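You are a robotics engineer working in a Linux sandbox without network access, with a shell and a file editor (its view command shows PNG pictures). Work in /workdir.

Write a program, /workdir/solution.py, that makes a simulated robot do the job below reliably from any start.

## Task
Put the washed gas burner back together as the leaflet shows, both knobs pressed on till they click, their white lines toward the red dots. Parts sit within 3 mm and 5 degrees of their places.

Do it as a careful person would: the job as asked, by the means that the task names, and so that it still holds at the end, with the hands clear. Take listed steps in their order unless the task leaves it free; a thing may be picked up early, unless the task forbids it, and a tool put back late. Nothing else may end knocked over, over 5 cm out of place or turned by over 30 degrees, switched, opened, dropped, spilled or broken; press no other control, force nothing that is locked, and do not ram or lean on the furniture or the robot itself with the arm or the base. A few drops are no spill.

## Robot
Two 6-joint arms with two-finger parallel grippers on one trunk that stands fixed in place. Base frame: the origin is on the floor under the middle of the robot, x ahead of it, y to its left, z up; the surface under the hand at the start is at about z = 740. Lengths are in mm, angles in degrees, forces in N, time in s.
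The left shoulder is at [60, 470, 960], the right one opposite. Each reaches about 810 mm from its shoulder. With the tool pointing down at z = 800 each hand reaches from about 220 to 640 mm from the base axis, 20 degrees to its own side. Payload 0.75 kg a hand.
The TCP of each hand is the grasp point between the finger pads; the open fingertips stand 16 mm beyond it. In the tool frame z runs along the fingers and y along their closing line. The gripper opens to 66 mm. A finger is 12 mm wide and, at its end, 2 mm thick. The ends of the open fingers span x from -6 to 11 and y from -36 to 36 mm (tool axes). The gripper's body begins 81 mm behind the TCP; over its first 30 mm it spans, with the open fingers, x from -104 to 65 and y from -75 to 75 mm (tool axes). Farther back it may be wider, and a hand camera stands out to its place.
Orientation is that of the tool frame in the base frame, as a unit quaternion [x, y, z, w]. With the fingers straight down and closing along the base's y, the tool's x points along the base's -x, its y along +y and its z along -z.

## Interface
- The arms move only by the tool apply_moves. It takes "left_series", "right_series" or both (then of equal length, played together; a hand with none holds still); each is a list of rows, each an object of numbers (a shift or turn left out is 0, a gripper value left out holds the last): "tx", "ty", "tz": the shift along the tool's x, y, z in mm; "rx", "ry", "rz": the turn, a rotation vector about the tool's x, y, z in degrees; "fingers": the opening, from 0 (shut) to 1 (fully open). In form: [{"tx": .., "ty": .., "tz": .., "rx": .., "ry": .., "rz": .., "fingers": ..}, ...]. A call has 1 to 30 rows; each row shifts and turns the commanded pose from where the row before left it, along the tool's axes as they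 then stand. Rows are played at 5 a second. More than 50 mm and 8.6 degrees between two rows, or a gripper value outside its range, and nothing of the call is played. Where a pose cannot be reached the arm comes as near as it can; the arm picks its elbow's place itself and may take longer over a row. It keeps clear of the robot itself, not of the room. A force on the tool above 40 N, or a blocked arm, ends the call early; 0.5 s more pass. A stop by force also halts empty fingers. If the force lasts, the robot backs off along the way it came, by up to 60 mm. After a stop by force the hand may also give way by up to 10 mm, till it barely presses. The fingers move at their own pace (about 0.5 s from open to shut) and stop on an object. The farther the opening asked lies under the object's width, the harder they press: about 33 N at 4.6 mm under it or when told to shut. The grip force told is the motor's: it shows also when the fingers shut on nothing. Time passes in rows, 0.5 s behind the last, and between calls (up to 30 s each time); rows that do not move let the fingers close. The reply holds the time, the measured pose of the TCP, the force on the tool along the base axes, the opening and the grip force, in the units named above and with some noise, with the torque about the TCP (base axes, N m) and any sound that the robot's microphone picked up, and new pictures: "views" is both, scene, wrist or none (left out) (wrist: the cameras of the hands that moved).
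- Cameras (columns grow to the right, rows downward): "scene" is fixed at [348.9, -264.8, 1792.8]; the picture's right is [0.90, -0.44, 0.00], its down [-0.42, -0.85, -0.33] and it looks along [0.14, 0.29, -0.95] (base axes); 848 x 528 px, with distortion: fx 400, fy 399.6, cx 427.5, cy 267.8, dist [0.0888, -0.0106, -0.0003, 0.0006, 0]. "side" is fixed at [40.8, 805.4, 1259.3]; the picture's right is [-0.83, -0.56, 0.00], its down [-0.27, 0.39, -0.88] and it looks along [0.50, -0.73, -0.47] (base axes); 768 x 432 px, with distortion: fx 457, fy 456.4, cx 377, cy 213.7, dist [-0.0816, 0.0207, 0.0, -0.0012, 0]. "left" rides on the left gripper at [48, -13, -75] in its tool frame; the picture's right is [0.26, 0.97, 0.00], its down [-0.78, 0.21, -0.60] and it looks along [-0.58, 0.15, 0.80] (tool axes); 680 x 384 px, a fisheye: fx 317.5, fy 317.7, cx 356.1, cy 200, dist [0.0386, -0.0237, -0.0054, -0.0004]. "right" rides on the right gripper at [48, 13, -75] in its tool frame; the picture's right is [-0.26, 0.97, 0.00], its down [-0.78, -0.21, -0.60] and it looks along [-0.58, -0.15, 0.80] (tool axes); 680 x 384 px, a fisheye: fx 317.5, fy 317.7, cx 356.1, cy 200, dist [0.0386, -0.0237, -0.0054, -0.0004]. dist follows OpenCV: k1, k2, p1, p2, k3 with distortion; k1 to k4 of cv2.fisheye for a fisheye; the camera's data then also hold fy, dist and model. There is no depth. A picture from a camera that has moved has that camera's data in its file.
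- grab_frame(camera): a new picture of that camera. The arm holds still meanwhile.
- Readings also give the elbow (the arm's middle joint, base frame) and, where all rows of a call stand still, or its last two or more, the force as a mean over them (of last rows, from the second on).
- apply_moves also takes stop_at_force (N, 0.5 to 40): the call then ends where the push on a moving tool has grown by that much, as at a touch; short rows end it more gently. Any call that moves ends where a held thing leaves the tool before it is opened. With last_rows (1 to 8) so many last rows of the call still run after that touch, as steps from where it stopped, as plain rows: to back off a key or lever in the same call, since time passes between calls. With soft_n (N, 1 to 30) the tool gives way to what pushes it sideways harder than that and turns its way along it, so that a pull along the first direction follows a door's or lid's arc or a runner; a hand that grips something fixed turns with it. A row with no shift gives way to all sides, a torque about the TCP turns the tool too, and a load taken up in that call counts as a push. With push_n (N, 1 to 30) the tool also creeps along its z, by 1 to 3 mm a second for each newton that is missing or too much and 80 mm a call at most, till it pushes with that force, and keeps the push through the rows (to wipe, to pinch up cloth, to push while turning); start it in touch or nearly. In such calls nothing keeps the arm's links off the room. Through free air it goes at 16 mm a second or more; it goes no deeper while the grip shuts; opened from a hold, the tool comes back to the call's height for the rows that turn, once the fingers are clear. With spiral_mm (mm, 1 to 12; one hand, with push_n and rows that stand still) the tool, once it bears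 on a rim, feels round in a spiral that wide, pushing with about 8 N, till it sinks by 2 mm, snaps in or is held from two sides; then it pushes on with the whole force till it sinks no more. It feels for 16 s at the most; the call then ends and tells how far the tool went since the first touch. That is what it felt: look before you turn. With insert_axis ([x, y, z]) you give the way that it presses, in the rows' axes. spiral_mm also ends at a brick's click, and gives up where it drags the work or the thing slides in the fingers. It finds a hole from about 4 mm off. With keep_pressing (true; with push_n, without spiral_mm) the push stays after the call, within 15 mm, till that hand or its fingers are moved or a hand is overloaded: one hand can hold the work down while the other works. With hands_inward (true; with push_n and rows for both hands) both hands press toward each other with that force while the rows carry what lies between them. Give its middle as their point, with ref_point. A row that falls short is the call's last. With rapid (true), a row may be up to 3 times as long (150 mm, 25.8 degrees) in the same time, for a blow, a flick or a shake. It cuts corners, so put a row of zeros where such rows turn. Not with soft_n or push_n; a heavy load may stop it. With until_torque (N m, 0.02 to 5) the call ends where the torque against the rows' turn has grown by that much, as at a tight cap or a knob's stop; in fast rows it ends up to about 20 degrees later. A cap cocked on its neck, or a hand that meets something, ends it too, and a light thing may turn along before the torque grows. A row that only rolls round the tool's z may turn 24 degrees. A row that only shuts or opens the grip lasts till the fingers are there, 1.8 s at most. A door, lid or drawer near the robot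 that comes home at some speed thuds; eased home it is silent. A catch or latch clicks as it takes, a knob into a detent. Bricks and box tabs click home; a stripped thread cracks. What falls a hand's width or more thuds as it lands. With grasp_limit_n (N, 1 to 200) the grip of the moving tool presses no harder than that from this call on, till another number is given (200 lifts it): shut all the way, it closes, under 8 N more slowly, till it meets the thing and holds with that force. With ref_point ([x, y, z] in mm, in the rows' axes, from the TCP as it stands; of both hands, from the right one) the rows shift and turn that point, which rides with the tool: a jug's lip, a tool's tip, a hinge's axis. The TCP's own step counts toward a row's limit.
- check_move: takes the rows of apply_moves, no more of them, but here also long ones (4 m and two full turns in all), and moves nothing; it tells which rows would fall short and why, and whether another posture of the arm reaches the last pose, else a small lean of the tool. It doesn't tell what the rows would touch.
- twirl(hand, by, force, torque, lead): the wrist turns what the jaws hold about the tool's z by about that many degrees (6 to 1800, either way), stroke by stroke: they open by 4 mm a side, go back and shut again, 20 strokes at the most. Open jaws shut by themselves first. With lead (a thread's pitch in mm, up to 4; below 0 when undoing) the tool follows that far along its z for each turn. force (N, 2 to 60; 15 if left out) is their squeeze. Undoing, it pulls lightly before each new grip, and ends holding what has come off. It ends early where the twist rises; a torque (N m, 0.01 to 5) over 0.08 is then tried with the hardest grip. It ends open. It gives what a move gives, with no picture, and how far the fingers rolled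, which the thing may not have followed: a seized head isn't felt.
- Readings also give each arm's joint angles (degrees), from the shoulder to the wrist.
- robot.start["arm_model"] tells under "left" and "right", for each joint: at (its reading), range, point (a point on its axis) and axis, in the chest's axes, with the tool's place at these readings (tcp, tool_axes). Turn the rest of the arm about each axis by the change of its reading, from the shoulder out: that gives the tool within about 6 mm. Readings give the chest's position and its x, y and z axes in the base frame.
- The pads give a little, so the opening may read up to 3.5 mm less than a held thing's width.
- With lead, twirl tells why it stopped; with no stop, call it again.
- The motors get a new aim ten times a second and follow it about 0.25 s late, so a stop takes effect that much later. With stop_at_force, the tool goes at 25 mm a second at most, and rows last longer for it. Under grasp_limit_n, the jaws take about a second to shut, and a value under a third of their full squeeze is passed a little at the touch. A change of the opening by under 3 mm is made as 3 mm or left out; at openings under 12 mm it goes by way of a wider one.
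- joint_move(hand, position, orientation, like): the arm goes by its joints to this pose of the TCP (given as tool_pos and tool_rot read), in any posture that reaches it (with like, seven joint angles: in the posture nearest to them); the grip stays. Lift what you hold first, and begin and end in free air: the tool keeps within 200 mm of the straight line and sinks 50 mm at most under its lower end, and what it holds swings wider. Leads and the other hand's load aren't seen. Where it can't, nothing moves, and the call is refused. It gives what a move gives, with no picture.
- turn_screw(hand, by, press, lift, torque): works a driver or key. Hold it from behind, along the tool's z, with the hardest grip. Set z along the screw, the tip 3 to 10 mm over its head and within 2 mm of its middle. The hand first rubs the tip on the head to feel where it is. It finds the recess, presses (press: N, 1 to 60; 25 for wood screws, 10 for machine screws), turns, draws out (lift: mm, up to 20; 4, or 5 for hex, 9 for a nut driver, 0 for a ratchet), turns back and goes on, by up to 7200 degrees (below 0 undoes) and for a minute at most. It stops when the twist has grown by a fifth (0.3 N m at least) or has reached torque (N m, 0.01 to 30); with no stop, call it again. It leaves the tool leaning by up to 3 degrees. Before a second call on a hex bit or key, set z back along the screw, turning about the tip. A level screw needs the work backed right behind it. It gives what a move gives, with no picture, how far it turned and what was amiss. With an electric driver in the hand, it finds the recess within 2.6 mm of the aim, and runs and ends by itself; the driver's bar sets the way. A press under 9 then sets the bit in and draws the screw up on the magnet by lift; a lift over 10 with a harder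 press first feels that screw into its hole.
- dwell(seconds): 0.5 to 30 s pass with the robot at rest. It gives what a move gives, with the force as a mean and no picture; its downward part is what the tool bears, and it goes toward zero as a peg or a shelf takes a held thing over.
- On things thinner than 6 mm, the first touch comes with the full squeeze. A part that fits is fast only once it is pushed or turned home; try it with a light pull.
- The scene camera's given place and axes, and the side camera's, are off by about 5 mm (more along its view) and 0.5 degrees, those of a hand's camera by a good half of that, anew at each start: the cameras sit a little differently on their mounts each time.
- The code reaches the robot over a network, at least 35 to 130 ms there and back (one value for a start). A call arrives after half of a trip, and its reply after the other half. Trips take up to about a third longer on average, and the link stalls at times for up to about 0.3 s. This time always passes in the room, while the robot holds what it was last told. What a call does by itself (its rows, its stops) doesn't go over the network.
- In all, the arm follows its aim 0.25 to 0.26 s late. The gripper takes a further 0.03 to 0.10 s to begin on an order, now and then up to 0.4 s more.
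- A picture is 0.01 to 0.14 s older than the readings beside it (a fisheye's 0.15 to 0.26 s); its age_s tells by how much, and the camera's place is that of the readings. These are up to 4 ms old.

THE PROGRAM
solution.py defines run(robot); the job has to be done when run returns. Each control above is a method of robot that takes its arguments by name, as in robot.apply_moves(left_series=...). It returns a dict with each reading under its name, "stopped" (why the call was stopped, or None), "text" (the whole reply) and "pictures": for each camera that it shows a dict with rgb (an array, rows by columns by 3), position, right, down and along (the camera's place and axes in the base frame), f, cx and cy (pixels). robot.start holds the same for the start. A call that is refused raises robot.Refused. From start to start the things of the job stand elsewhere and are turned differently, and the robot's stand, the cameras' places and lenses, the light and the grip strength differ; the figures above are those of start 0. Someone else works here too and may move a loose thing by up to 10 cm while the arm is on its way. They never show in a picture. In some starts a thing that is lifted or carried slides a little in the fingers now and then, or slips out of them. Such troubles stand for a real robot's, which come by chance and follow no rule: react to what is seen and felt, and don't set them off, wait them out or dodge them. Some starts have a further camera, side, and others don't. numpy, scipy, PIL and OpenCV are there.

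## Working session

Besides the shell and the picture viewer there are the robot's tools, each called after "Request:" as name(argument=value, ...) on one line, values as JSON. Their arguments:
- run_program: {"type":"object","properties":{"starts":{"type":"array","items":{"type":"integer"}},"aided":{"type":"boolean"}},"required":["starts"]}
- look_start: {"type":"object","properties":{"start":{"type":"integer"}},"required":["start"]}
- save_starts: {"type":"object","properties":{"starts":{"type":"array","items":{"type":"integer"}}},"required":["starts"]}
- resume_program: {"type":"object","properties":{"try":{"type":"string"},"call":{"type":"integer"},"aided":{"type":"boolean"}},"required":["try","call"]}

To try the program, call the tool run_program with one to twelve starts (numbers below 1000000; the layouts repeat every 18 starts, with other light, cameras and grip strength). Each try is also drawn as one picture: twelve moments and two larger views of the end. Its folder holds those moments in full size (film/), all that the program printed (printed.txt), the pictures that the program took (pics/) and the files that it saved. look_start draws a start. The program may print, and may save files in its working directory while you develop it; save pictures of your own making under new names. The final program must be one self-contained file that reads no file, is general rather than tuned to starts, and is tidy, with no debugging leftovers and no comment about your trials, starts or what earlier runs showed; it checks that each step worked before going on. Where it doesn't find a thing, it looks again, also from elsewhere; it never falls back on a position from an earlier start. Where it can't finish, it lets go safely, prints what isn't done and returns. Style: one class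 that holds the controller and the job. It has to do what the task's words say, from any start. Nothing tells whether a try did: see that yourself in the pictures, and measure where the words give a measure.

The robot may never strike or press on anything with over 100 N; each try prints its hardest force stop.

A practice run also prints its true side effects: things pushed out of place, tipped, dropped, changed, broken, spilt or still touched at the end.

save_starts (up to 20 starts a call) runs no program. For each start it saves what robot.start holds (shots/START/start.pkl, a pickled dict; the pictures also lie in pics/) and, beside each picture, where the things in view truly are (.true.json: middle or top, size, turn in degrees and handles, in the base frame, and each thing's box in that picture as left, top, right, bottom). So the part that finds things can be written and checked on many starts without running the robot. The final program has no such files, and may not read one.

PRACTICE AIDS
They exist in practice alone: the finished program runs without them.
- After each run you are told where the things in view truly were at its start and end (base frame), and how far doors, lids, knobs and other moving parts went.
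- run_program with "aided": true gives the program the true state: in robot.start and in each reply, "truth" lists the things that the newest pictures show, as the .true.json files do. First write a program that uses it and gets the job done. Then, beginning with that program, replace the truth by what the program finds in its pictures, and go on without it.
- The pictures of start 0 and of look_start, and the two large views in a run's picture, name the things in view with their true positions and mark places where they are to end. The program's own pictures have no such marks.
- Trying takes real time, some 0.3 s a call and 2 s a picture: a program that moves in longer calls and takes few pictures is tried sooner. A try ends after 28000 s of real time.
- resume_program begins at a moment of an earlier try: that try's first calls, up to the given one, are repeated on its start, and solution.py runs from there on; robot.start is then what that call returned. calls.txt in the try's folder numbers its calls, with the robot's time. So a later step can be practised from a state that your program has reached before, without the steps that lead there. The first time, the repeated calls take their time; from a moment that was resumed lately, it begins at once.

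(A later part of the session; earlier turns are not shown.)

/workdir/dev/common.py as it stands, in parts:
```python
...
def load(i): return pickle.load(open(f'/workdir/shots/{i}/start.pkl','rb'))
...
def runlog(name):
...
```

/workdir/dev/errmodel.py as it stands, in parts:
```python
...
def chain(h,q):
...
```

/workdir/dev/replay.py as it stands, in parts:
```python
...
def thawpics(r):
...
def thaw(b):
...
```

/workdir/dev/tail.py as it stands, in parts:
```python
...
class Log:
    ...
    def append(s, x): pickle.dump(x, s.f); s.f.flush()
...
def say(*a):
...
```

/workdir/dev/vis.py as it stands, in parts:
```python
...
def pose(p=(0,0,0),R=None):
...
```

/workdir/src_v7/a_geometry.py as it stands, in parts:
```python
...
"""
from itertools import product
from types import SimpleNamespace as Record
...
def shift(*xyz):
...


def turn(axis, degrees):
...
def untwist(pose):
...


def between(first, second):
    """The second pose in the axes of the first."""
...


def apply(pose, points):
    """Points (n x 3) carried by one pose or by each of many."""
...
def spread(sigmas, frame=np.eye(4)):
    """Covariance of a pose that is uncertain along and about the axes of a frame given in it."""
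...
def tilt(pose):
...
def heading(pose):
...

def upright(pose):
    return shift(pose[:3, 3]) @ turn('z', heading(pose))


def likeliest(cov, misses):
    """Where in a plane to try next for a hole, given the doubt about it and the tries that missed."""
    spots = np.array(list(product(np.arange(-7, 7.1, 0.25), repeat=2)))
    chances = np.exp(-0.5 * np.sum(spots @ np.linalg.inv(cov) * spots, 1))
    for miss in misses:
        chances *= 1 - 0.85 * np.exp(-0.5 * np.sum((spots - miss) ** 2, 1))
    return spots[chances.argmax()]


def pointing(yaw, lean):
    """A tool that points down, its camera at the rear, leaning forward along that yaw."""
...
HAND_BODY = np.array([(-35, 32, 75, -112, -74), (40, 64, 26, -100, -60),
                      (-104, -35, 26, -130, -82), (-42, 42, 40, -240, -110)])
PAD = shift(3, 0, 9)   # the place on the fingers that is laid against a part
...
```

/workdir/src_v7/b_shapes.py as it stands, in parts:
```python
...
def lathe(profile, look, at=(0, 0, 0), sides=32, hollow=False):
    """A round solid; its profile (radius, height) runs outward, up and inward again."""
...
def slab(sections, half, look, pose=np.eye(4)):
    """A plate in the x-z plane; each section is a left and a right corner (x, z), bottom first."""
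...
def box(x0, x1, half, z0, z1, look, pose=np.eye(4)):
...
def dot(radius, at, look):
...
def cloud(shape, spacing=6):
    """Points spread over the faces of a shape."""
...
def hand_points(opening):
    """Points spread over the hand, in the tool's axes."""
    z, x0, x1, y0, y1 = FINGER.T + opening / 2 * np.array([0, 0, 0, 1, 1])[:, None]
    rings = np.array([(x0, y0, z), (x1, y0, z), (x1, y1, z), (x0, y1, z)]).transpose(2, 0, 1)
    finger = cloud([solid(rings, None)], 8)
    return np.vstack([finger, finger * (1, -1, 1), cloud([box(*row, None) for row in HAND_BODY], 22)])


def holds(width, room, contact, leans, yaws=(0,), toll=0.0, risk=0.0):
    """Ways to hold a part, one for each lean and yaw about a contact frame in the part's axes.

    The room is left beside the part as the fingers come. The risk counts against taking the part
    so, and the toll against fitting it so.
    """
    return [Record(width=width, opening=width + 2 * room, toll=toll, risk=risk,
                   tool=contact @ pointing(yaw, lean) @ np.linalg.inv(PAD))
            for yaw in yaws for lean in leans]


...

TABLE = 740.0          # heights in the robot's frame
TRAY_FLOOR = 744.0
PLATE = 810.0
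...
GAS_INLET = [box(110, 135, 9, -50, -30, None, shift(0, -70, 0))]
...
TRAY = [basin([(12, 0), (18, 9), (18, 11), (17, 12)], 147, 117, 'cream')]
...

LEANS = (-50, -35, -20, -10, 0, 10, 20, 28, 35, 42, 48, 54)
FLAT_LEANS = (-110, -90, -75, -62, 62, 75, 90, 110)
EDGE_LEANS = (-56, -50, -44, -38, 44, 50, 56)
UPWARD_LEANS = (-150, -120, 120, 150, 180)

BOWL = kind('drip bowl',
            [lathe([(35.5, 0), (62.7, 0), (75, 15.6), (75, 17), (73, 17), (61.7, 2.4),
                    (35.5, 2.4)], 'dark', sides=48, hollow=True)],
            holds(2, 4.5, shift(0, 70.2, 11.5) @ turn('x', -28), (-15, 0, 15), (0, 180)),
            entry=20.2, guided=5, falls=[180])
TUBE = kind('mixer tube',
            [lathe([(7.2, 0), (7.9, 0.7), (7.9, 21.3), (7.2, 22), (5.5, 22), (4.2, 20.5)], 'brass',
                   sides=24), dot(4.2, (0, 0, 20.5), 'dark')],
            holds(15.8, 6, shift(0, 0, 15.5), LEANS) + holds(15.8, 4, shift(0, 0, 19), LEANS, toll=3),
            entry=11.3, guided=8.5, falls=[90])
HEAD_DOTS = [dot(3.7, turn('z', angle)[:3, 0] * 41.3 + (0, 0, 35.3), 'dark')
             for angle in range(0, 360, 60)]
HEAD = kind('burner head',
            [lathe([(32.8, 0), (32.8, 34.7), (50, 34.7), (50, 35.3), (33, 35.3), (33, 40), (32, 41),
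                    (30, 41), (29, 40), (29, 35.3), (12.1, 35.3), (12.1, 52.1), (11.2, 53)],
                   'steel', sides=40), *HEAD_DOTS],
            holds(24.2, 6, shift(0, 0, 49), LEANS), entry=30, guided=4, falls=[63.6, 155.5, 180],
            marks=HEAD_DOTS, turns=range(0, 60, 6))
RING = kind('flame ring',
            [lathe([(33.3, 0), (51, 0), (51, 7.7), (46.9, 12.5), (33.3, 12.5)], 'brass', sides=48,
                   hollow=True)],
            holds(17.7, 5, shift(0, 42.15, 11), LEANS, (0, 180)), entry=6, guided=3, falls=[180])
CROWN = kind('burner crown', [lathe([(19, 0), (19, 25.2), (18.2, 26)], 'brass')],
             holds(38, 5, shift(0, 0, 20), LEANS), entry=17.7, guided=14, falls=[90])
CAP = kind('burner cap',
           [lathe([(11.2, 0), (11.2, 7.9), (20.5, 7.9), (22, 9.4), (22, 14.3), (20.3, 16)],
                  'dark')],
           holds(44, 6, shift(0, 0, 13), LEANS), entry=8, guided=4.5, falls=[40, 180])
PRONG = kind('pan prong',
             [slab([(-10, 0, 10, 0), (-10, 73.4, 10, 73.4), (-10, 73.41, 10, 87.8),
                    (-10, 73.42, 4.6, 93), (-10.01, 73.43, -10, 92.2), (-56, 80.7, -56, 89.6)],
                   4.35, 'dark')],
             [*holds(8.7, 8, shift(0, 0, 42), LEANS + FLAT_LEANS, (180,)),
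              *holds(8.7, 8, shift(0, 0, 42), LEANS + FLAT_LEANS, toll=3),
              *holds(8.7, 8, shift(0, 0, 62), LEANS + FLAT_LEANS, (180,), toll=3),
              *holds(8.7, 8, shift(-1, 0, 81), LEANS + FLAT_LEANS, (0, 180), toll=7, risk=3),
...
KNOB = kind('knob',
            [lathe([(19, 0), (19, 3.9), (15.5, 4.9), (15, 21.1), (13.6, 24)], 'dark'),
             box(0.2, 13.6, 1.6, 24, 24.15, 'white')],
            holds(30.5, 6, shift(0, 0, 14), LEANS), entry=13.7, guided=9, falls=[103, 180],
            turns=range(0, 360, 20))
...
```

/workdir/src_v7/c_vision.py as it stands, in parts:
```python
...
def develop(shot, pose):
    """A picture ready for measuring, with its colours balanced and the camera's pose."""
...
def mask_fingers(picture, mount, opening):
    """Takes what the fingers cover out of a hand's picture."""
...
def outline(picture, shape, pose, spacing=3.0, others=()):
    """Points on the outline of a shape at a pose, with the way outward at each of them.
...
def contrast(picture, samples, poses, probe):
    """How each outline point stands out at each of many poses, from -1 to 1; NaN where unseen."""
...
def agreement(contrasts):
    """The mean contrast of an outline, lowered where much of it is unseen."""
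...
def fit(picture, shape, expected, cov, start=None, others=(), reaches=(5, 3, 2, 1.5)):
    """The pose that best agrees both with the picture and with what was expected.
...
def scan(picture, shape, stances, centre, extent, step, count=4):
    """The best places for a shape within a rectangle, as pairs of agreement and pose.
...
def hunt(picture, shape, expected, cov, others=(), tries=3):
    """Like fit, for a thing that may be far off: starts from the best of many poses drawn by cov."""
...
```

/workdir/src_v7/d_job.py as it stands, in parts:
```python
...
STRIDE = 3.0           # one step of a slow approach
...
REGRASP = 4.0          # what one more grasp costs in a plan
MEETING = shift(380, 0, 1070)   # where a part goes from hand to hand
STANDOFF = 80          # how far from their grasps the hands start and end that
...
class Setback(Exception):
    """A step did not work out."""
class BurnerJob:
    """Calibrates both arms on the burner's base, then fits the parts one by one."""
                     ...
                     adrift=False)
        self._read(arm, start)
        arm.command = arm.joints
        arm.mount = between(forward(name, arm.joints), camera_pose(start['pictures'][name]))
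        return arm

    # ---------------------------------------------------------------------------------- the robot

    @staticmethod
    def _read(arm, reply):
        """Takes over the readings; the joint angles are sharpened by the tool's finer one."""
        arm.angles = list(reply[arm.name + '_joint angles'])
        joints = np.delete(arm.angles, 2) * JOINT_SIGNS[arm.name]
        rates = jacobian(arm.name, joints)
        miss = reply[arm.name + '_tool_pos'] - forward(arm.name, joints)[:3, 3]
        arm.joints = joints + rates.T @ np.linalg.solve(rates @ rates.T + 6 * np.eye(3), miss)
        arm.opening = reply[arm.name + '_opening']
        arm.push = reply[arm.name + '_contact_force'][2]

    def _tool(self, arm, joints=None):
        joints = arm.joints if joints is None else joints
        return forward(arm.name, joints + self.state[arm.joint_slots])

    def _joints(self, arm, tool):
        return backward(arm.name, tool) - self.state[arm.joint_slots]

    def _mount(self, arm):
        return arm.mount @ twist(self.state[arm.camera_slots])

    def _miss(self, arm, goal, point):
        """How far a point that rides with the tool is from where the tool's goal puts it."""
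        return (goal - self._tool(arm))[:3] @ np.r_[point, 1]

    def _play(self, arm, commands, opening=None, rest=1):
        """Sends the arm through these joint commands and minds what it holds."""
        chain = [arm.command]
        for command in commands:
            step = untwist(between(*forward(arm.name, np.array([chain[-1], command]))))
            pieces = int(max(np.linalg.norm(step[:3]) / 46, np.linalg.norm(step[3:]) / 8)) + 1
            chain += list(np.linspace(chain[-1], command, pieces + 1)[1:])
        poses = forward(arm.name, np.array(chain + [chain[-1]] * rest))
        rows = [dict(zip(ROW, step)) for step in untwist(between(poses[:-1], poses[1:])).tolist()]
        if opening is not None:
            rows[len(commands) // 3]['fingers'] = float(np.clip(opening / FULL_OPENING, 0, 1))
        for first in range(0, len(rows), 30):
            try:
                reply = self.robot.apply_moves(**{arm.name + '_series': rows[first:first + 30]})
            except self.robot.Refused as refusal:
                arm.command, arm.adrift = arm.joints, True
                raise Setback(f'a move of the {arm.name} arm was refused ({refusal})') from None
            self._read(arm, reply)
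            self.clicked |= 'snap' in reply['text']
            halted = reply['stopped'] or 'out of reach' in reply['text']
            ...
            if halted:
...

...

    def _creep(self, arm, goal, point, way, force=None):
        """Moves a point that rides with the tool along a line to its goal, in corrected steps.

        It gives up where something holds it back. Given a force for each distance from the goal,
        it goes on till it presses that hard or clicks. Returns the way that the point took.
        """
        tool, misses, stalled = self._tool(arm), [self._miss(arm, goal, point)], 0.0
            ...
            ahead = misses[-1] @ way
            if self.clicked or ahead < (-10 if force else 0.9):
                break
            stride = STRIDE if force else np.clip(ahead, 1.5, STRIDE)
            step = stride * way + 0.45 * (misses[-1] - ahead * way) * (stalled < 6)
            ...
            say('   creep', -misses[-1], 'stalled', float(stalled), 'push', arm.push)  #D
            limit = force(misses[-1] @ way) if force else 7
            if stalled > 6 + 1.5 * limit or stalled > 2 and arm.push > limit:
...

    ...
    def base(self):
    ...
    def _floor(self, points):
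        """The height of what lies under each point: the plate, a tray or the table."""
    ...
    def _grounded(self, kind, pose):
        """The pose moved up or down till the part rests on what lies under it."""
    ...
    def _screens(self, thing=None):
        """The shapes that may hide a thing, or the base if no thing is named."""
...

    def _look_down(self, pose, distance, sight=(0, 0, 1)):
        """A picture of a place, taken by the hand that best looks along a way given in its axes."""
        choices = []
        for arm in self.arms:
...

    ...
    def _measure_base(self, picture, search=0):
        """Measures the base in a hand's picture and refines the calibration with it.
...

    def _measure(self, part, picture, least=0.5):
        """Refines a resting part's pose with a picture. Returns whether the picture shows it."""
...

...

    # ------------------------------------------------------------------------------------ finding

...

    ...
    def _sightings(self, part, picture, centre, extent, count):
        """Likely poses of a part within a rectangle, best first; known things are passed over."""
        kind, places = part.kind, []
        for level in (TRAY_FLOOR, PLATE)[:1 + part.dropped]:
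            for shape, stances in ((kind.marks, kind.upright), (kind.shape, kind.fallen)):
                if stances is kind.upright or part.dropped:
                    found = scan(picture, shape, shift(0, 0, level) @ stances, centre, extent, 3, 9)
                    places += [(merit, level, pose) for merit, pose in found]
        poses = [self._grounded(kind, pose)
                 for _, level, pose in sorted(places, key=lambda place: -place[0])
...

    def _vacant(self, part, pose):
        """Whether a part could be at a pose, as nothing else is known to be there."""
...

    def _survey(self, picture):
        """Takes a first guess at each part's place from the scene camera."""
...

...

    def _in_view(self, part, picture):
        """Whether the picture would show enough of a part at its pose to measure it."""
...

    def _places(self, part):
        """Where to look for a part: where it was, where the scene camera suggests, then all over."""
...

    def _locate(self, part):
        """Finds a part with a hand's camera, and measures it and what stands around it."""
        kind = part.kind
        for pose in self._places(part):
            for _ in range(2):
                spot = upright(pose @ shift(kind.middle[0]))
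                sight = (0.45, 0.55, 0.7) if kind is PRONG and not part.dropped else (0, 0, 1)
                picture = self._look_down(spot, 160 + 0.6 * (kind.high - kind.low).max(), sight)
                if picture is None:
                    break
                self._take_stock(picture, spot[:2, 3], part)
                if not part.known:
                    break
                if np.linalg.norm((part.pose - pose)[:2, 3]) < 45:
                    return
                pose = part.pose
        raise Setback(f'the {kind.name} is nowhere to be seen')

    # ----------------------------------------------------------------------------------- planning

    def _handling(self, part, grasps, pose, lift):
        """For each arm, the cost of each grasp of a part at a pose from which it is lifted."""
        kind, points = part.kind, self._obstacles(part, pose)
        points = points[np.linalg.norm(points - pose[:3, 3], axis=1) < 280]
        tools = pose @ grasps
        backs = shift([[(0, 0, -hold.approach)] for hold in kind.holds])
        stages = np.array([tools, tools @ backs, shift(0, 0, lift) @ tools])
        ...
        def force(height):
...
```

View /workdir/v/f.png

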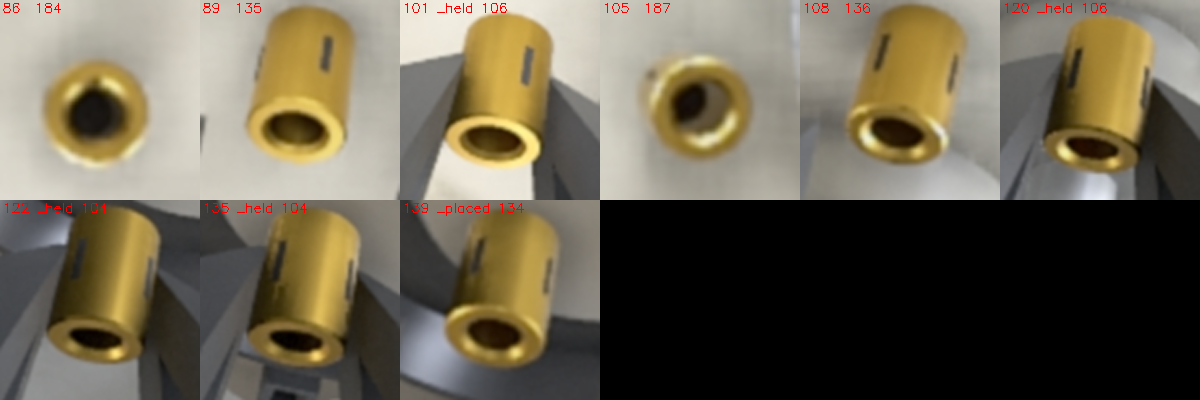

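```bash
cd /workdir; cat >> src/c_vision.py <<'E'


def follow_line(picture, pose, others):
    """The fit of a knob whose pose is known but for its spin; None where no white line shows."""
    poses = pose @ turn('z', np.arange(0, 360, 2))
    merits = agreement(contrast(picture, outline(picture, KNOB.shape[1:], pose, 1), poses, 1))
    follow_line.merits = merits  #D
    if merits.max() < 0.4:
        return None
    cov = spread([0.5, 0.5, 0.5, 1, 1, 6])
    return fit(picture, KNOB.shape, poses[merits.argmax()], cov, None, others, (3, 2, 1.5))
E
cat > dev/hv.py <<'E'
from replay import *
def cases(run,names=None,kinds=None):
    L=runlog(run)
    for name,n,b in pickle.load(open(f'/workdir/dev/h_{run}.pkl','rb')):
        if names and name not in names: continue
        d,args,pp=thaw(b)
        part=args[0].held if name=='_measure_held' else args[0]
        if kinds and part.kind not in kinds: continue
        J=BurnerJob.__new__(BurnerJob); J.__dict__.update(d)
        r=thawpics(L[n][2]); cam=list(r['pictures'])[0]; pic=develop(r['pictures'][cam],pp)
        if cam!='scene':
            arm=J.arms[cam=='right']; mask_fingers(pic,J._mount(arm),arm.opening); pic.arm,pic.joints=arm,arm.joints
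        yield Record(name=name,n=n,J=J,args=[pic if a is None else a for a in args],part=part,pic=pic,truth=r.get('truth'),L=L)
RUNS=['019_start%d'%s for s in (2,3,7,9,12,13,0,5)]
E
dev/x <<'E'
from hv import *
for run in RUNS[:5]:
    for c in cases(run,None,[KNOB]):
        J,p=c.J,c.part
        exp=J._tool(c.args[0])@p.grip if c.name=='_measure_held' else J.base@c.args[1] if c.name=='_measure_placed' else p.pose
        sc=J._screens(p)
        r=hunt(c.pic,KNOB.shape,exp,spread([3,3,1.5,1.5,1.5,1]),sc)
        if r.quality<0.5: continue
        f=follow_line(c.pic,r.pose,sc); m=follow_line.merits
        k=m.argmax(); second=np.roll(m,-k)[20:-20].max()
        T=[t for t in c.truth if t['name']=='gas knob']
        if not T: continue
        t=min(T,key=lambda t:np.linalg.norm(np.array(t['centre'][:2])-r.pose[:2,3]))
        e=lambda P:(heading(P)-t['yaw']-90+180)%360-180
        print(run[9:],c.n,c.name[8:],'q %.2f'%r.quality,'merit %.2f second %.2f'%(m.max(),second),'old %.1f'%e(r.pose),'new %.1f q %.2f'%(e(f.pose),f.quality) if f else None)
E
```

```text
2 89  q 0.97 merit 0.99 second 0.14 old -3.0 new -1.7 q 0.96
2 921  q 1.00 merit 1.00 second 0.15 old -2.8 new -2.5 q 1.00
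2 921  q 0.79 merit 0.98 second 0.10 old -11.0 new -1.1 q 0.94
2 926  q 0.95 merit 1.00 second 0.05 old -1.1 new -1.2 q 0.95
2 926  q 0.80 merit 0.89 second 0.13 old -28.0 new 1.7 q 0.97
2 928  q 0.77 merit 0.99 second 0.14 old -26.4 new 0.3 q 0.97
2 931  q 0.78 merit 0.83 second 0.07 old -25.4 new -6.3 q 0.82
2 948  q 0.78 merit 0.93 second 0.12 old -25.1 new 1.2 q 0.94
2 952  q 0.77 merit 0.91 second 0.07 old -24.8 new -2.0 q 0.94
2 969  q 0.92 merit 1.00 second 0.13 old -1.0 new -0.4 q 0.92
2 972  q 0.84 merit 1.00 second 0.17 old -0.8 new -0.7 q 0.80
2 986 _held q 0.83 merit 1.00 second 0.09 old 0.9 new 0.5 q 0.82
2 990 _held q 0.82 merit 1.00 second 0.15 old 0.2 new -0.4 q 0.83
2 1011 _held q 0.91 merit 1.00 second 0.10 old 0.5 new -0.1 q 0.89
2 1015 _placed q 0.90 merit 1.00 second 0.05 old 0.7 new -0.5 q 0.87
2 1018  q 0.81 merit 0.99 second 0.13 old -24.8 new 1.8 q 0.99
2 1021  q 0.70 merit 0.88 second 0.01 old -24.7 new -1.6 q 0.83
2 1041 _held q 0.68 merit 0.94 second 0.11 old -24.3 new -3.0 q 0.86
2 1044 _held q 0.59 merit 1.00 second 0.19 old -24.1 new -3.2 q 0.80
2 1071 _placed q 0.59 merit 1.00 second 0.11 old -25.1 new -3.8 q 0.75
3 993  q 0.91 merit 1.00 second 0.23 old -2.1 new 0.1 q 0.92
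3 993  q 0.84 merit 0.23 second 0.17 old 12.6 None
3 996  q 0.87 merit 1.00 second 0.04 old 0.5 new 0.1 q 0.92
3 1012  q 0.79 merit 1.00 second 0.09 old 11.9 new 1.5 q 0.93
3 1012  q 0.99 merit 0.99 second 0.03 old 0.6 new -0.2 q 1.00
3 1014  q 0.79 merit 0.99 second 0.04 old 10.5 new 1.8 q 0.94
3 1026 _held q 0.64 merit 0.92 second 0.19 old 7.9 new 0.4 q 0.85
3 1029 _held q 0.70 merit 0.91 second 0.21 old 8.0 new 0.3 q 0.93
3 1047 _held q 0.60 merit 1.00 second 0.03 old 8.5 new 1.4 q 0.79
3 1051 _placed q 0.83 merit 1.00 second 0.05 old 7.2 new 2.6 q 0.91
3 1053  q 0.97 merit 1.00 second 0.17 old 0.7 new 1.1 q 0.95
3 1056  q 0.95 merit 1.00 second 0.18 old 1.1 new 1.2 q 0.96
3 1069 _held q 0.86 merit 0.95 second 0.11 old 0.7 new 0.4 q 0.86
3 1072 _held q 0.86 merit 0.96 second 0.13 old 1.3 new 1.0 q 0.87
3 1082 _held q 0.83 merit 0.96 second 0.15 old 0.7 new 0.6 q 0.84
3 1094 _held q 0.88 merit 0.96 second 0.13 old 0.3 new 0.3 q 0.88
3 1110 _held q 0.77 merit 0.97 second 0.14 old 0.2 new 0.7 q 0.77
3 1122 _held q 0.78 merit 0.97 second 0.15 old 0.3 new 0.7 q 0.78
3 1140 _held q 0.77 merit 0.97 second 0.15 old 0.6 new 0.7 q 0.78
3 1144 _placed q 0.95 merit 1.00 second 0.16 old 1.0 new 0.7 q 0.94
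7 119  q 0.97 merit 0.94 second 0.12 old -1.2 new 0.2 q 0.97
7 164  q 0.92 merit 0.95 second 0.06 old -1.4 new 3.0 q 0.97
7 689  q 0.95 merit 1.00 second 0.10 old 0.7 new 0.5 q 0.93
7 689  q 0.97 merit 1.00 second 0.22 old 1.3 new -0.2 q 1.00
7 692  q 0.95 merit 0.90 second -0.02 old 0.6 new 0.2 q 0.95
7 704 _held q 0.93 merit 0.79 second 0.09 old 0.0 new -0.0 q 0.89
7 707 _held q 0.75 merit 1.00 second 0.11 old -0.1 new 0.1 q 0.75
7 717 _held q 0.77 merit 1.00 second 0.15 old 0.9 new 0.8 q 0.75
7 734 _held q 0.76 merit 0.98 second 0.08 old 0.4 new 0.4 q 0.75
7 738 _placed q 0.78 merit 1.00 second 0.01 old 0.3 new 0.2 q 0.78
7 741  q 1.00 merit 1.00 second 0.14 old 0.6 new 0.3 q 1.00
7 743  q 0.94 merit 0.90 second 0.01 old 0.6 new 0.7 q 0.92
7 754 _held q 0.88 merit 0.82 second 0.08 old 0.8 new 1.2 q 0.85
7 757 _held q 0.81 merit 1.00 second 0.08 old 0.3 new 0.4 q 0.81
7 773 _held q 0.75 merit 0.98 second 0.05 old 0.5 new 0.4 q 0.74
7 777 _placed q 0.76 merit 0.99 second 0.06 old 0.5 new 0.8 q 0.73
9 95  q 0.84 merit 1.00 second 0.16 old -10.1 new -0.3 q 0.97
9 95  q 1.00 merit 1.00 second 0.21 old 1.8 new 1.5 q 1.00
9 762  q 0.97 merit 1.00 second 0.10 old -0.6 new -0.4 q 0.96
9 762  q 0.95 merit 1.00 second 0.13 old 1.1 new 0.9 q 0.95
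9 764  q 0.83 merit 0.91 second -0.03 old -0.6 new -2.9 q 0.88
9 781  q 1.00 merit 1.00 second 0.13 old 0.7 new 0.6 q 1.00
9 781  q 1.00 merit 0.15 second 0.03 old -0.3 None
9 784  q 0.89 merit 0.96 second 0.00 old 0.6 new -1.8 q 0.90
9 801  q 1.00 merit 1.00 second 0.09 old -0.1 new 0.6 q 1.00
9 801  q 0.98 merit 1.00 second 0.17 old 0.9 new 0.5 q 0.96
9 805  q 0.96 merit 1.00 second 0.01 old 0.3 new 0.3 q 0.96
9 818 _held q 0.76 merit 0.94 second 0.14 old -4.7 new -1.7 q 0.86
9 821 _held q 0.77 merit 0.93 second 0.17 old -3.7 new -2.9 q 0.81
9 840 _held q 0.62 merit 0.99 second 0.19 old -10.3 new -0.4 q 0.70
9 844 _placed q 0.77 merit 0.98 second 0.17 old -9.8 new -1.6 q 0.92
9 847  q 1.00 merit 1.00 second 0.12 old 0.7 new 0.7 q 1.00
9 850  q 0.96 merit 0.92 second 0.02 old 0.8 new 0.6 q 0.94
9 862 _held q 0.93 merit 0.79 second 0.08 old 0.8 new 0.6 q 0.90
9 865 _held q 0.81 merit 1.00 second 0.27 old 0.6 new 0.4 q 0.81
9 882 _held q 0.75 merit 0.98 second 0.04 old 0.1 new -0.2 q 0.72
9 886 _placed q 0.81 merit 0.99 second -0.01 old 0.1 new -0.1 q 0.82
12 82  q 1.00 merit 0.22 second 0.08 old -6.8 None
12 82  q 1.00 merit 0.12 second 0.05 old 12.2 None
12 776  q 0.86 merit 0.98 second 0.13 old -7.0 new -2.9 q 0.91
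12 778  q 0.95 merit 0.91 second 0.03 old -0.2 new 0.3 q 0.97
12 790 _held q 0.89 merit 0.86 second 0.08 old -0.7 new -0.4 q 0.86
12 793 _held q 0.85 merit 1.00 second 0.18 old -0.2 new -0.1 q 0.84
12 810 _held q 0.84 merit 0.98 second 0.10 old -0.2 new 0.1 q 0.81
12 814 _placed q 0.91 merit 0.99 second 0.03 old -0.7 new -0.7 q 0.91
12 817  q 0.84 merit 1.00 second 0.18 old 13.5 new 0.0 q 1.00
12 819  q 0.80 merit 1.00 second 0.16 old 2.0 new -0.5 q 0.88
12 831 _held q 0.93 merit 0.83 second 0.07 old 1.5 new 0.7 q 0.92
12 834 _held q 0.85 merit 0.83 second 0.03 old 2.0 new 2.0 q 0.85
12 849 _held q 0.96 merit 0.85 second 0.11 old 1.7 new -0.6 q 0.95
12 853 _placed q 0.85 merit 1.00 second -0.00 old 0.9 new -0.1 q 0.88
```

```bash
cd /workdir; dev/x <<'E'
from hv import *
E_=[]
for run in RUNS[:5]:
    for c in cases(run,None,[KNOB]):
        J,p=c.J,c.part
        exp=J._tool(c.args[0])@p.grip if c.name=='_measure_held' else J.base@c.args[1] if c.name=='_measure_placed' else p.pose
        sc=J._screens(p)
        r=hunt(c.pic,KNOB.shape,exp,spread([3,3,1.5,1.5,1.5,1]),sc)
        if r.quality<0.5: continue
        f=follow_line(c.pic,r.pose,sc); m=follow_line.merits
        if f is None: continue
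        T=[t for t in c.truth if t['name']=='gas knob']
        if not T: continue
        t=min(T,key=lambda t:np.linalg.norm(np.array(t['centre'][:2])-r.pose[:2,3]))
        e=lambda P:(heading(P)-t['yaw']-90+180)%360-180
        s=r.pose@turn('z',2*m.argmax())
        g=fit(c.pic,KNOB.shape[1:],s,spread([1,1,0.1,0.1,0.1,10]),None,sc,(3,2,1.5))
        # body only first
        b=hunt(c.pic,KNOB.shape[:1],exp,spread([3,3,1.5,1.5,1.5,0.01]),sc); follow_line(c.pic,b.pose,sc); m=follow_line.merits
        g2=fit(c.pic,KNOB.shape[1:],b.pose@turn('z',2*m.argmax()),spread([1,1,0.1,0.1,0.1,10]),None,sc,(3,2,1.5))
        g3=fit(c.pic,KNOB.shape,b.pose@turn('z',heading(between(b.pose,g2.pose))),spread([0.5,0.5,0.5,1,1,1]),None,sc,(2,1.5))
        E_.append([e(f.pose),e(g.pose),e(g2.pose),e(g3.pose),g.quality,g.count,b.quality,r.quality]); 
        if np.abs(E_[-1][:4]).max()>2: print(run[9:],c.n,c.name[8:],np.array(E_[-1]))
E_=np.array(E_); print(len(E_),np.sqrt((E_**2).mean(0)),np.abs(E_).max(0),E_.min(0))
E
```

```text
2 921  [-2.47 -1.59 -1.2  -1.2   1.   20.    1.    1.  ]
2 931  [-6.26 -1.69 -1.77 -1.8   0.63 27.    0.83  0.78]
2 1041 _held [-3.03 -1.48 -1.57 -1.86  1.   34.    0.83  0.68]
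2 1044 _held [-3.16 -1.69 -1.52 -1.58  0.88 34.    0.74  0.59]
2 1071 _placed [-3.8  -1.74 -0.72 -0.83  1.   26.    0.65  0.59]
3 1051 _placed [ 2.61  0.42  0.12  0.17  1.   30.    0.9   0.83]
7 164  [ 3.04  0.37  1.06  1.11  1.   14.    0.98  0.92]
9 764  [-2.88  0.1  -0.62 -0.76  1.   26.    0.85  0.83]
9 821 _held [-2.88  0.37  0.37  0.38  1.   39.    0.91  0.77]
12 776  [-2.9  -0.21  0.39  0.38  1.   21.    1.    0.86]
87 [ 1.44  0.73  0.71  0.73  0.98 29.72  0.9   0.86] [ 6.26  1.77  1.79  1.86  1.   44.    1.    1.  ] [-6.26 -1.75 -1.77 -1.86  0.63 14.    0.65  0.59]
```

```bash
cd /workdir; python - <<'E'
import re
p='src/c_vision.py'; s=open(p).read()
s=s[:s.index('def follow_line')]+'''def read_line(picture, pose, others):
    """By how much a knob is turned from a pose, going by its white line; None if none shows."""
    poses = pose @ turn('z', np.arange(0, 360, 2))
    merits = agreement(contrast(picture, outline(picture, KNOB_LINE, pose, 1), poses, 1))
    if merits.max() < 0.5:
        return None
    cov = spread([1, 1, 0.1, 0.1, 0.1, 10])
    line = fit(picture, KNOB_LINE, poses[merits.argmax()], cov, None, others, (3, 2, 1.5))
    return heading(between(pose, line.pose)) if line.quality > 0.5 else None
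'''
open(p,'w').write(s)

p='src/b_shapes.py'; s=open(p).read()
a=s.index('def holds('); b=s.index('TABLE = 740.0')
s=s[:a]+'''def holds(width, room, contact, leans, yaws=(0,), back=0.0, toll=0.0, risk=0.0):
    """Ways to hold a part, one for each lean and yaw about a contact frame in the part's axes.

    The room is left beside the part as the fingers come, and a shallow hold stays back from the
    contact. The risk counts against taking the part so, and the toll against fitting it so.
    """
    return [Record(width=width, opening=width + 2 * room, toll=toll, risk=risk,
                   tool=contact @ pointing(yaw, lean) @ shift(0, 0, -back) @ np.linalg.inv(PAD))
            for yaw in yaws for lean in leans]


def kind(name, shape, ways, entry, guided, falls, release=-2, spins=range(0, 360, 15),
         marks=None, turns=(0,)):
    """A kind of part.

    Its grasps are tool poses in its axes: a row for each way to hold it, a column for each spin
    about its axis. At the entry's height above its seat it can first touch, below the guided
    height it is surely in, and the hand takes it down to the release height at most. The falls
    are the angles by which it can lie tipped over. Upright it is known by its marks, and it may
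    stand at each of the turns.
    """
    points, spins = cloud(shape, 4), turn('z', np.array(spins))
    low, high = points.min(0), points.max(0)
    for way in ways:
        x, y, z = (apply(np.linalg.inv(way.tool), points) - PAD[:3, 3]).T
        way.approach = max(32, 20 - z[(np.abs(x) < 20) & (np.abs(y) < way.opening / 2 + 9)].min())
    fallen = []
    for fall in falls:
        tipped = turn('x', fall) @ shift(-(low + high) / 2)
        angles = np.arange(0, 1 if fall == 180 else 360, 15)
        fallen.append(shift(0, 0, -apply(tipped, points)[:, 2].min()) @ turn('z', angles) @ tipped)
    return Record(name=name, shape=shape, points=cloud(shape), skin=cKDTree(points), low=low,
                  high=high, middle=(low + high) / 2, holds=ways, spins=spins,
                  grasps=np.array([spins @ way.tool for way in ways]), entry=entry, guided=guided,
                  release=release, marks=marks or shape, upright=turn('z', np.array(turns)),
                  fallen=fallen)


'''+s[b:]
a=s.index('LEANS = (-50')
s=s[:a]+'''LEANS = (-50, -35, -20, -10, 0, 10, 20, 28, 35, 42, 48, 54)
LYING_LEANS = (-42, -36, 0, 20, 36, 42, 48, 54)
FEW_LEANS = (-30, -15, 0, 15, 30, 45)
FLAT_LEANS = (-110, -90, -75, -62, 62, 75, 90, 110)
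EDGE_LEANS = (-56, -50, -44, -38, 44, 50, 56)
UPWARD_LEANS = (-150, -120, 120, 150, 180)
OVER = turn('x', 180)
NEVER = np.inf         # the toll of a hold that only serves to turn a part over or to pass it on

BOWL = kind('drip bowl',
            [lathe([(35.5, 0), (62.7, 0), (75, 15.6), (75, 17), (73, 17), (61.7, 2.4),
                    (35.5, 2.4)], 'dark', sides=48, hollow=True)],
            holds(2, 4.5, shift(0, 70.2, 11.5) @ turn('x', -28), (-15, 0, 15), (0, 180)),
            entry=20.2, guided=7, falls=[])
TUBE = kind('mixer tube',
            [lathe([(7.2, 0), (7.9, 0.7), (7.9, 21.3), (7.2, 22), (5.5, 22), (4.2, 20.5)], 'brass',
                   sides=24), dot(4.2, (0, 0, 20.5), 'dark')],
            [*holds(15.8, 6, shift(0, 0, 15.5), LEANS),
             *holds(15.8, 4, shift(0, 0, 15.5), LEANS, back=3.5, toll=3),
             *holds(15.8, 4, shift(0, 0, 6.5) @ OVER, LYING_LEANS, back=3.5, toll=NEVER),
             *holds(15.8, 4, shift(0, 0, 11), (-90, 70, 110), back=3, toll=NEVER),
             *holds(22, 4, shift(0, 0, 11) @ turn('x', 90), (-20, 0, 20), back=3, toll=NEVER,
                    risk=4)],
            entry=11.3, guided=6, falls=[90, 180])
HEAD_DOTS = [dot(3.7, turn('z', angle)[:3, 0] * 41.3 + (0, 0, 35.3), 'dark')
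             for angle in range(0, 360, 60)]
HEAD = kind('burner head',
            [lathe([(32.8, 0), (32.8, 34.7), (50, 34.7), (50, 35.3), (33, 35.3), (33, 40), (32, 41),
                    (30, 41), (29, 40), (29, 35.3), (12.1, 35.3), (12.1, 52.1), (11.2, 53)],
                   'steel', sides=40), *HEAD_DOTS],
            holds(24.2, 6, shift(0, 0, 49), LEANS), entry=30, guided=4.5, falls=[63.6],
            marks=HEAD_DOTS, turns=range(0, 60, 6))
RING = kind('flame ring',
            [lathe([(33.3, 0), (51, 0), (51, 7.7), (46.9, 12.5), (33.3, 12.5)], 'brass', sides=48,
                   hollow=True)],
            [*holds(17.7, 5, shift(0, 42.15, 13.2), LEANS, (0, 180)),
             *holds(17.7, 5, shift(0, 42.15, 1) @ OVER, FEW_LEANS, toll=NEVER)],
            entry=6, guided=4.4, falls=[180], release=1.5)
CROWN = kind('burner crown', [lathe([(19, 0), (19, 25.2), (18.2, 26)], 'brass')],
             [*holds(38, 5, shift(0, 0, 20), LEANS),
              *holds(38, 5, shift(0, 0, 9), (*FLAT_LEANS, *UPWARD_LEANS), toll=NEVER)],
             entry=17.7, guided=9, falls=[90])
CAP = kind('burner cap',
           [lathe([(11.2, 0), (11.2, 7.9), (20.5, 7.9), (22, 9.4), (22, 14.3), (20.3, 16)],
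                  'dark')],
           [*holds(44, 6, shift(0, 0, 13), LEANS),
            *holds(22.4, 6, shift(0, 0, -2) @ OVER, FEW_LEANS, toll=NEVER)],
           entry=8, guided=3.8, falls=[40, 180])
PRONG = kind('pan prong',
             [slab([(-10, 0, 10, 0), (-10, 73.4, 10, 73.4), (-10, 73.41, 10, 87.8),
                    (-10, 73.42, 4.6, 93), (-10.01, 73.43, -10, 92.2), (-56, 80.7, -56, 89.6)],
                   4.35, 'dark')],
             [*holds(8.7, 8, shift(0, 0, 42), LEANS + FLAT_LEANS, (180,)),
              *holds(8.7, 8, shift(0, 0, 42), LEANS + FLAT_LEANS, toll=3),
              *holds(8.7, 8, shift(0, 0, 62), LEANS + FLAT_LEANS, (180,), toll=3),
              *holds(8.7, 8, shift(-1, 0, 81), LEANS + FLAT_LEANS, (0, 180), toll=7, risk=3),
              *holds(8.7, 8, shift(-38, 0, 85), LEANS + FLAT_LEANS, (0, 180), toll=NEVER, risk=3),
              *holds(8.7, 8, shift(0, 0, 10), UPWARD_LEANS, (0, 180), toll=NEVER),
              *holds(20, 7, shift(0, 0, 40), EDGE_LEANS + FLAT_LEANS, (90, 270), toll=1),
              *holds(20, 7, shift(0, 0, 33), (38, *EDGE_LEANS, *FLAT_LEANS), (90, 270), toll=2),
              *holds(20, 7, shift(0, 0, 58), FLAT_LEANS, (90, 270), toll=4),
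              *(way for z in (14, 36, 58) for way in
                holds(20, 5, shift(0, 0, z), FLAT_LEANS, (90, 270), back=5, toll=7, risk=3)),
              *(way for side in (90, -90) for way in
                holds(14, 5, shift(-32, 0, 84) @ turn('x', side), (-20, 0, 20), (0, 180), back=5,
                      toll=NEVER, risk=7))],
             entry=17.4, guided=9, falls=[90, -90], spins=[0], turns=range(-102, -77, 6))
KNOB_LINE = [box(0.2, 13.6, 1.6, 24, 24.15, 'white')]
KNOB = kind('knob', [lathe([(19, 0), (19, 3.9), (15.5, 4.9), (15, 21.1), (13.6, 24)], 'dark')],
            [*holds(30.5, 6, shift(0, 0, 17), LEANS),
             *holds(38, 5, shift(0, 0, 2), (*FLAT_LEANS, *UPWARD_LEANS), toll=NEVER)],
            entry=13.7, guided=9, falls=[103, 180], release=-12)
KEYED = (PRONG, KNOB)   # these have to sit at one heading
'''
s=s.replace("""    return np.vstack([finger, finger * (1, -1, 1), cloud([box(*row, None) for row in HAND_BODY], 22)])""","""    body = cloud([box(*row, None) for row in HAND_BODY], 22)
    return np.vstack([finger, finger * (1, -1, 1), body])""")
open(p,'w').write(s)
E
grep -n "middle\|\.home\|dropped\|known" src/d_job.py
```

```text
123:                arm.held, part.dropped = None, True
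156:        """Sets the command outright, which makes it known exactly again."""
250:        return [part.home for part in self.parts if part.kind is PRONG]
293:                   if part is not thing and not part.dropped]
490:        """Likely poses of a part within a rectangle, best first; known things are passed over."""
492:        for level in (TRAY_FLOOR, PLATE)[:1 + part.dropped]:
494:                if stances is kind.upright or part.dropped:
499:                 if abs(self._floor(apply(pose, kind.middle))[0] - level) < 10
504:        """Whether a part could be at a pose, as nothing else is known to be there."""
505:        middle = apply(pose, part.kind.middle)
507:                 *((apply(other.pose, other.kind.middle), 15)
508:                   for other in self.parts if other is not part and other.known)]
509:        return all(np.linalg.norm((middle - at)[0, :2]) > room for at, room in taken)
516:                part = Record(kind=kind, seat=None, known=True, dropped=False, touched=False, clicked=False,
520:                part.home = part.pose
526:        if part.dropped:
547:            part.known = not part.dropped and self._measure(part, picture)
550:            for pose in [] if part.known else self._sightings(part, picture, centre, (130, 130), 4):
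552:                part.known = self._measure(part, picture, 0.68) and self._vacant(part, part.pose)
553:                if part.known:
556:            part.dropped &= not part.known
557:            if part.known and not part.touched:
558:                part.home = self._grounded(part.kind, upright(part.pose))
572:            part.dropped = True
581:                spot = upright(pose @ shift(kind.middle[0]))
582:                sight = (0.45, 0.55, 0.7) if kind is PRONG and not part.dropped else (0, 0, 1)
587:                if not part.known:
625:            poses = poses @ shift(-kind.middle[0])
672:                stations += [(part.home @ turn('z', angle), 0) for angle in turns]
853:            part.pose, part.home = fix @ part.pose, fix @ part.home
```

```bash
cd /workdir; python - <<'E'
p='src/b_shapes.py'; s=open(p).read()
s=s.replace("back=5, toll=7, risk=3)),","back=5, toll=7, risk=8)),").replace("toll=NEVER, risk=7))],","toll=NEVER, risk=12))],")
s=s.replace('''def upright(''','''def upright(''')
open(p,'w').write(s)
p='src/a_geometry.py'; s=open(p).read()
s=s.replace('''def upright(pose):
    return shift(pose[:3, 3]) @ turn('z', heading(pose))
''','''def middle(kind, pose):
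    return pose[:3, :3] @ kind.middle + pose[:3, 3]
''')
open(p,'w').write(s)

p='src/d_job.py'; s=open(p).read()
def rep(a,b,n=1):
    global s
    assert s.count(a)==n,(a,s.count(a)); s=s.replace(a,b)
def block(start,end,new):
    global s
    a=s.index(start); b=s.index(end,a); s=s[:a]+new+s[b:]

rep("arm.held, part.dropped = None, True","arm.held, part.dropped, part.known = None, True, False")
rep("if part is not thing and not part.dropped]","if part is not thing and part.known]")
rep("""        It gives up where something holds it back. Given a force for each distance from the goal,
        it goes on till it presses that hard or clicks. Returns the way that the point took.
""","""        It ends at a click, or where something holds it back with the force that is allowed at
        that distance from the goal. Returns the way that the point took.
""")
rep("def _creep(self, arm, goal, point, way, force=None):","def _creep(self, arm, goal, point, way, force=lambda ahead: 7):")
rep("ahead < (-10 if force else 0.9)","ahead < 0.9")
rep("stride = STRIDE if force else np.clip(ahead, 1.5, STRIDE)","stride = np.clip(ahead, 1.5, STRIDE)")
rep("limit = force(misses[-1] @ way) if force else 7","limit = force(misses[-1] @ way)")

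block("    def _look_down(","        choices = []",'''    def _look_at(self, part, pose, sight):
        """A picture of a part at a pose, by the hand that best looks along a way in its axes."""
        pose = pose @ shift(part.kind.middle)
        distance = 160 + 0.6 * (part.kind.high - part.kind.low).max()
''')
block("    def _measure(self, part","    # ------------------------------------------------------------------------------------ finding",'''    def _adopt(self, part, result, picture):
        """Takes over a fit. A round part keeps its spin, unless it is a knob and shows its line."""
        spin = 0 if part.kind is PRONG else -heading(between(part.pose, result.pose))
        part.pose, part.cov = result.pose @ turn('z', spin), result.cov
        if part.kind is KNOB:
            spin = read_line(picture, part.pose, self._screens(part))
            part.pose, part.line_seen = part.pose @ turn('z', spin or 0), spin is not None

    def _measure(self, part, picture):
        """Refines a resting part's pose with a picture. Returns how well it shows there, or 0."""
        cov = part.cov + spread([1.5, 1.5, 0.5, 0.2, 0.2, 1], level_axes(part.kind, part.pose))
        result = hunt(picture, part.kind.shape, part.pose, cov, self._screens(part))
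        say('measure', part.kind.name, result.quality, result.count, result.pose[:3, 3], heading(result.pose), float(tilt(result.pose)), (result.pose - part.pose)[:3, 3])  #D
        if result.quality < 0.5 or result.count < 20:
            return 0
        self._adopt(part, result, picture)
        if part.kind is KNOB and tilt(part.pose) < 30 and not part.line_seen:
            return 0
        return result.quality

    def _measure_held(self, arm, picture):
        """Measures how the part sits in the hand; it is taken to have slid only where it shows."""
        part, tool = arm.held, self._tool(arm)
        kind, screens = part.kind, self._screens(part)
        pad, sway = np.linalg.inv(part.grip) @ PAD, 6 if kind in (BOWL, RING) else 1.5
        part.pose, part.cov = tool @ part.grip, spread([1, 0.7, 1, sway / 2, 1.5, sway / 2], pad)
        best = steady = fit(picture, kind.shape, part.pose, part.cov, None, screens)
        for scale in (1, 2.5):
            cov = spread([2 * scale, 0.8, 2 * scale, sway, 6 * scale, sway], pad)
            cov += spread([0, 0, 3 * scale, 0, 0, 0], np.linalg.inv(part.pose))
            slid = hunt(picture, kind.shape, part.pose, cov, screens)
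            if slid.quality > best.quality + 0.1 * scale and slid.count > 0.6 * best.count:
                best = slid
            if best.quality > 0.65:
                break
        say('held', steady.quality, best.quality, best.count, untwist(between(part.pose, best.pose)), 'opening', arm.opening)  #D
        if best.quality > 0.5 and best.count > 20:
            self._adopt(part, best, picture)
            part.grip = between(tool, part.pose)
            part.spin = (part.grip @ kind.grasps[part.way])[:, :3, :3].trace(0, 1, 2).argmax()

    def _measure_placed(self, part, seat, picture):
        """Measures a part that was let go on its seat. Returns whether the picture shows it."""
        kind = part.kind
        self._measure_base(picture)
        place, screens = self.base @ seat, self._screens(part)
        if kind is not PRONG:
            place = place @ turn('z', heading(between(place, part.pose)))
        play = spread([0.8, 0.8, 0.6, 1.5, 2.5, 1] if kind is PRONG else [1, 1, 0.7, 1, 1, 1])
        part.pose, part.cov = place @ shift(0, 0, 3), spread([4, 4, 5, 5, 5, 5])
        best = steady = hunt(picture, kind.shape, place, play, screens)
        astray = hunt(picture, kind.shape, part.pose, part.cov, screens)
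        if astray.quality > best.quality + 0.15 and astray.count > 0.6 * best.count:
            best = astray
        say('placed', kind.name, steady.quality, best.quality, best.count, untwist(between(place, best.pose)))  #D
        shown = best.quality > 0.55 and best.count > 20
        if shown:
            self._adopt(part, best, picture)
        return shown

    def _sits(self, part, seat, slack=3.5):
        """Whether the part, as last measured, is on its seat; one that is cocked stands proud."""
        off, points = between(self.base @ seat, part.pose), part.kind.points
        rise = (apply(off, points) - points)[:, 2].max()
        say('sits', float(rise), off[:3, 3], float(tilt(off)), heading(off))  #D
        return (rise < slack and np.hypot(*off[:2, 3]) < 6 and tilt(off) < 2.5 + slack
                and (part.kind not in KEYED or abs(heading(off)) < 1 + slack)
                and (part.kind is not KNOB or part.line_seen and part.clicked))

    def _confirm(self, part, seat, picture=None):
        """Whether a part that was let go sits; where a picture leaves doubt, it looks again."""
        views = (self._look_at(part, self.base @ seat, sight) for sight in SLANTS)
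        for picture in filter(None, chain([picture], views)):
            if self._measure_placed(part, seat, picture) and self._sits(part, seat):
                part.seat = seat
                return True
        return False

''')
rep("""        kind, places = part.kind, []
        for level in (TRAY_FLOOR, PLATE)[:1 + part.dropped]:
            for shape, stances in ((kind.marks, kind.upright), (kind.shape, kind.fallen)):
                if stances is kind.upright or part.dropped:
                    found = scan(picture, shape, shift(0, 0, level) @ stances, centre, extent, 3, 9)
                    places += [(merit, level, pose) for merit, pose in found]
""","""        kind, places = part.kind, []
        for level in (TRAY_FLOOR, PLATE)[:1 + part.dropped]:
            for stances in [kind.upright, *kind.fallen * part.dropped]:
                shape = kind.marks if stances is kind.upright else kind.shape
                found = scan(picture, shape, shift(0, 0, level) @ stances, centre, extent, 3, 9)
                places += [(merit, level, pose) for merit, pose in found]
""")
rep("if abs(self._floor(apply(pose, kind.middle))[0] - level) < 10","if abs(self._floor(middle(kind, pose)[None])[0] - level) < 10")
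block("        middle = apply(pose, part.kind.middle)","    def _survey",'''        taken = [(apply(self.base, GAS_INLET[0].points).mean(0), 45),
                 *((middle(other.kind, other.pose), 15)
                   for other in self.parts if other is not part and other.known)]
        return all(np.linalg.norm((middle(part.kind, pose) - at)[:2]) > room for at, room in taken)

''')
rep("""                part = Record(kind=kind, seat=None, known=True, dropped=False, touched=False, clicked=False,
                              spurned=np.zeros((2, kind.grasps[..., 0, 0].size)))
""","""                part = Record(kind=kind, seat=None, known=True, dropped=False, touched=False,
                              clicked=False, line_seen=False,
                              spurned=np.zeros((2, *kind.grasps.shape[:2])))
""")
block("    @staticmethod\n    def _suppose","    def _in_view",'''    @staticmethod
    def _suppose(part, pose, propped=False):
        """Gives a part a rough pose. A prong in its holder hangs a little to its arm's side."""
        sigmas = [5, 5, 0.7, 0.3, 0.3, 8]
        if propped:
            pose, sigmas = shift(0, 0, 5) @ pose, [5, 5, 6, 10, 10, 10]
        elif part.kind is PRONG and tilt(pose) < 1:
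            pose, sigmas = pose @ shift(0, 0, 0.4) @ turn('y', -2.3), [5, 5, 0.7, 1, 1, 8]
        elif part.kind is CAP or tilt(pose) > 1:
            sigmas = [5, 5, 0.7, 2, 2, 8]
        part.pose, part.cov = pose, spread(sigmas, level_axes(part.kind, pose))

    def _seek(self, part, pictures, centre, extent):
        """Gives a part the pose about a place that the pictures bear out best, if there is one."""
        best, part.known = (0.68, part.pose, part.cov), False
        poses = [pose for picture in pictures
                 for pose in self._sightings(part, picture, centre, (extent, extent), 5)]
        for pose, propped in product(poses, range(1 + part.dropped)):
            self._suppose(part, pose, propped)
            score = np.mean([self._measure(part, picture) for picture in pictures])
            score -= 0.08 * propped + 0.03 * (tilt(pose) > 1)
            if score > best[0] and self._vacant(part, part.pose):
                best, part.known = (score, part.pose, part.cov), True
        _, part.pose, part.cov = best
        say('sought', part.kind.name, part.known, best[0], middle(part.kind, part.pose), part.pose[:3, 2])  #D

    def _take_stock(self, picture, centre, wanted):
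        """Measures the tray and the loose parts about a place, and seeks those that have gone."""
        nearest = int(np.argmin([np.linalg.norm(tray[:2, 3] - centre) for tray in self.trays]))
        for sigma in (10, 45):
            cov = spread([sigma, sigma, 0.3, 0.1, 0.1, 1.5])
            result = hunt(picture, TRAY, self.trays[nearest], cov, self._screens(TRAY))
            say('tray', result.quality, result.count, (result.pose - self.trays[nearest])[:2, 3])  #D
            if result.quality > 0.6 + sigma / 200 and result.count > 70:
                self.trays[nearest] = result.pose
                break
        near = [part for part in self.parts if part.seat is None and part is not wanted
                and np.linalg.norm(part.pose[:2, 3] - centre) < 110]
        near = [wanted, *(part for part in near if self._in_view(part, picture))]
        for part in near:
            part.known = (part.known or not part.dropped) and self._measure(part, picture) > 0
        for part in near:
            if not part.known:
                part.dropped |= wanted.dropped
                self._seek(part, [picture], centre, 130)
            if part.known and not part.touched and tilt(part.pose) < 8:
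                standing = shift(part.pose[:3, 3]) @ turn('z', heading(part.pose))
                part.home = self._grounded(part.kind, standing)

''')
block("    def _locate(","    # ----------------------------------------------------------------------------------- planning",'''    def _locate(self, part):
        """Finds a part with a hand's camera, and measures it and what stands around it.

        How a dropped part lies is settled by a second look, from aslant.
        """
        kind = part.kind
        for pose in self._places(part):
            for _ in range(2):
                sight = SLANTS[0] if kind is PRONG and tilt(pose) < 20 else np.abs(pose[2, :3])
                picture, centre = self._look_at(part, pose, sight), middle(kind, pose)[:2]
                if picture is None:
                    break
                self._take_stock(picture, centre, part)
                if not part.known:
                    break
                pose, found = part.pose, middle(kind, part.pose)[:2]
                if np.linalg.norm(found - centre) < 45:
                    if part.dropped:
                        pictures = filter(None, [picture, self._look_at(part, pose, SLANTS[0])])
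                        self._seek(part, list(pictures), found, 24)
                    if part.known:
                        part.dropped = False
                        return
        raise Setback(f'the {kind.name} is nowhere to be seen')

''')
rep("MEETING = shift(380, 0, 1070)   # where a part goes from hand to hand","""SLANTS = [(0.45, 0.55, 0.7), (0.1, 0.75, 0.65), (0.7, 0.3, 0.65)]   # ways to look at a part
MEETING = shift(380, 0, 1070)   # where a part goes from hand to hand""")
rep("poses = poses @ shift(-kind.middle[0])","poses = poses @ shift(-kind.middle)")
open(p,'w').write(s)
p='src/a_geometry.py'; s=open(p).read()
rep('''def likeliest(''','''def level_axes(kind, pose):
    """Axes like the robot's at the lowest level of a part, given in the part's own."""
    foot = *middle(kind, pose)[:2], apply(pose, kind.points)[:, 2].min()
    return between(pose, shift(foot))


def likeliest(''')
rep("from itertools import product","from itertools import chain, product")
open(p,'w').write(s)
E
grep -n "chain" src/*.py
```

```text
src/a_geometry.py:7:from itertools import chain, product
src/d_job.py:93:        chain = [arm.command]
src/d_job.py:95:            step = untwist(between(*forward(arm.name, np.array([chain[-1], command]))))
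src/d_job.py:97:            chain += list(np.linspace(chain[-1], command, pieces + 1)[1:])
src/d_job.py:98:        poses = forward(arm.name, np.array(chain + [chain[-1]] * rest))
src/d_job.py:111:            arm.command, arm.adrift = arm.joints if halted else chain[-1], arm.adrift or halted
src/d_job.py:483:        for picture in filter(None, chain([picture], views)):
```

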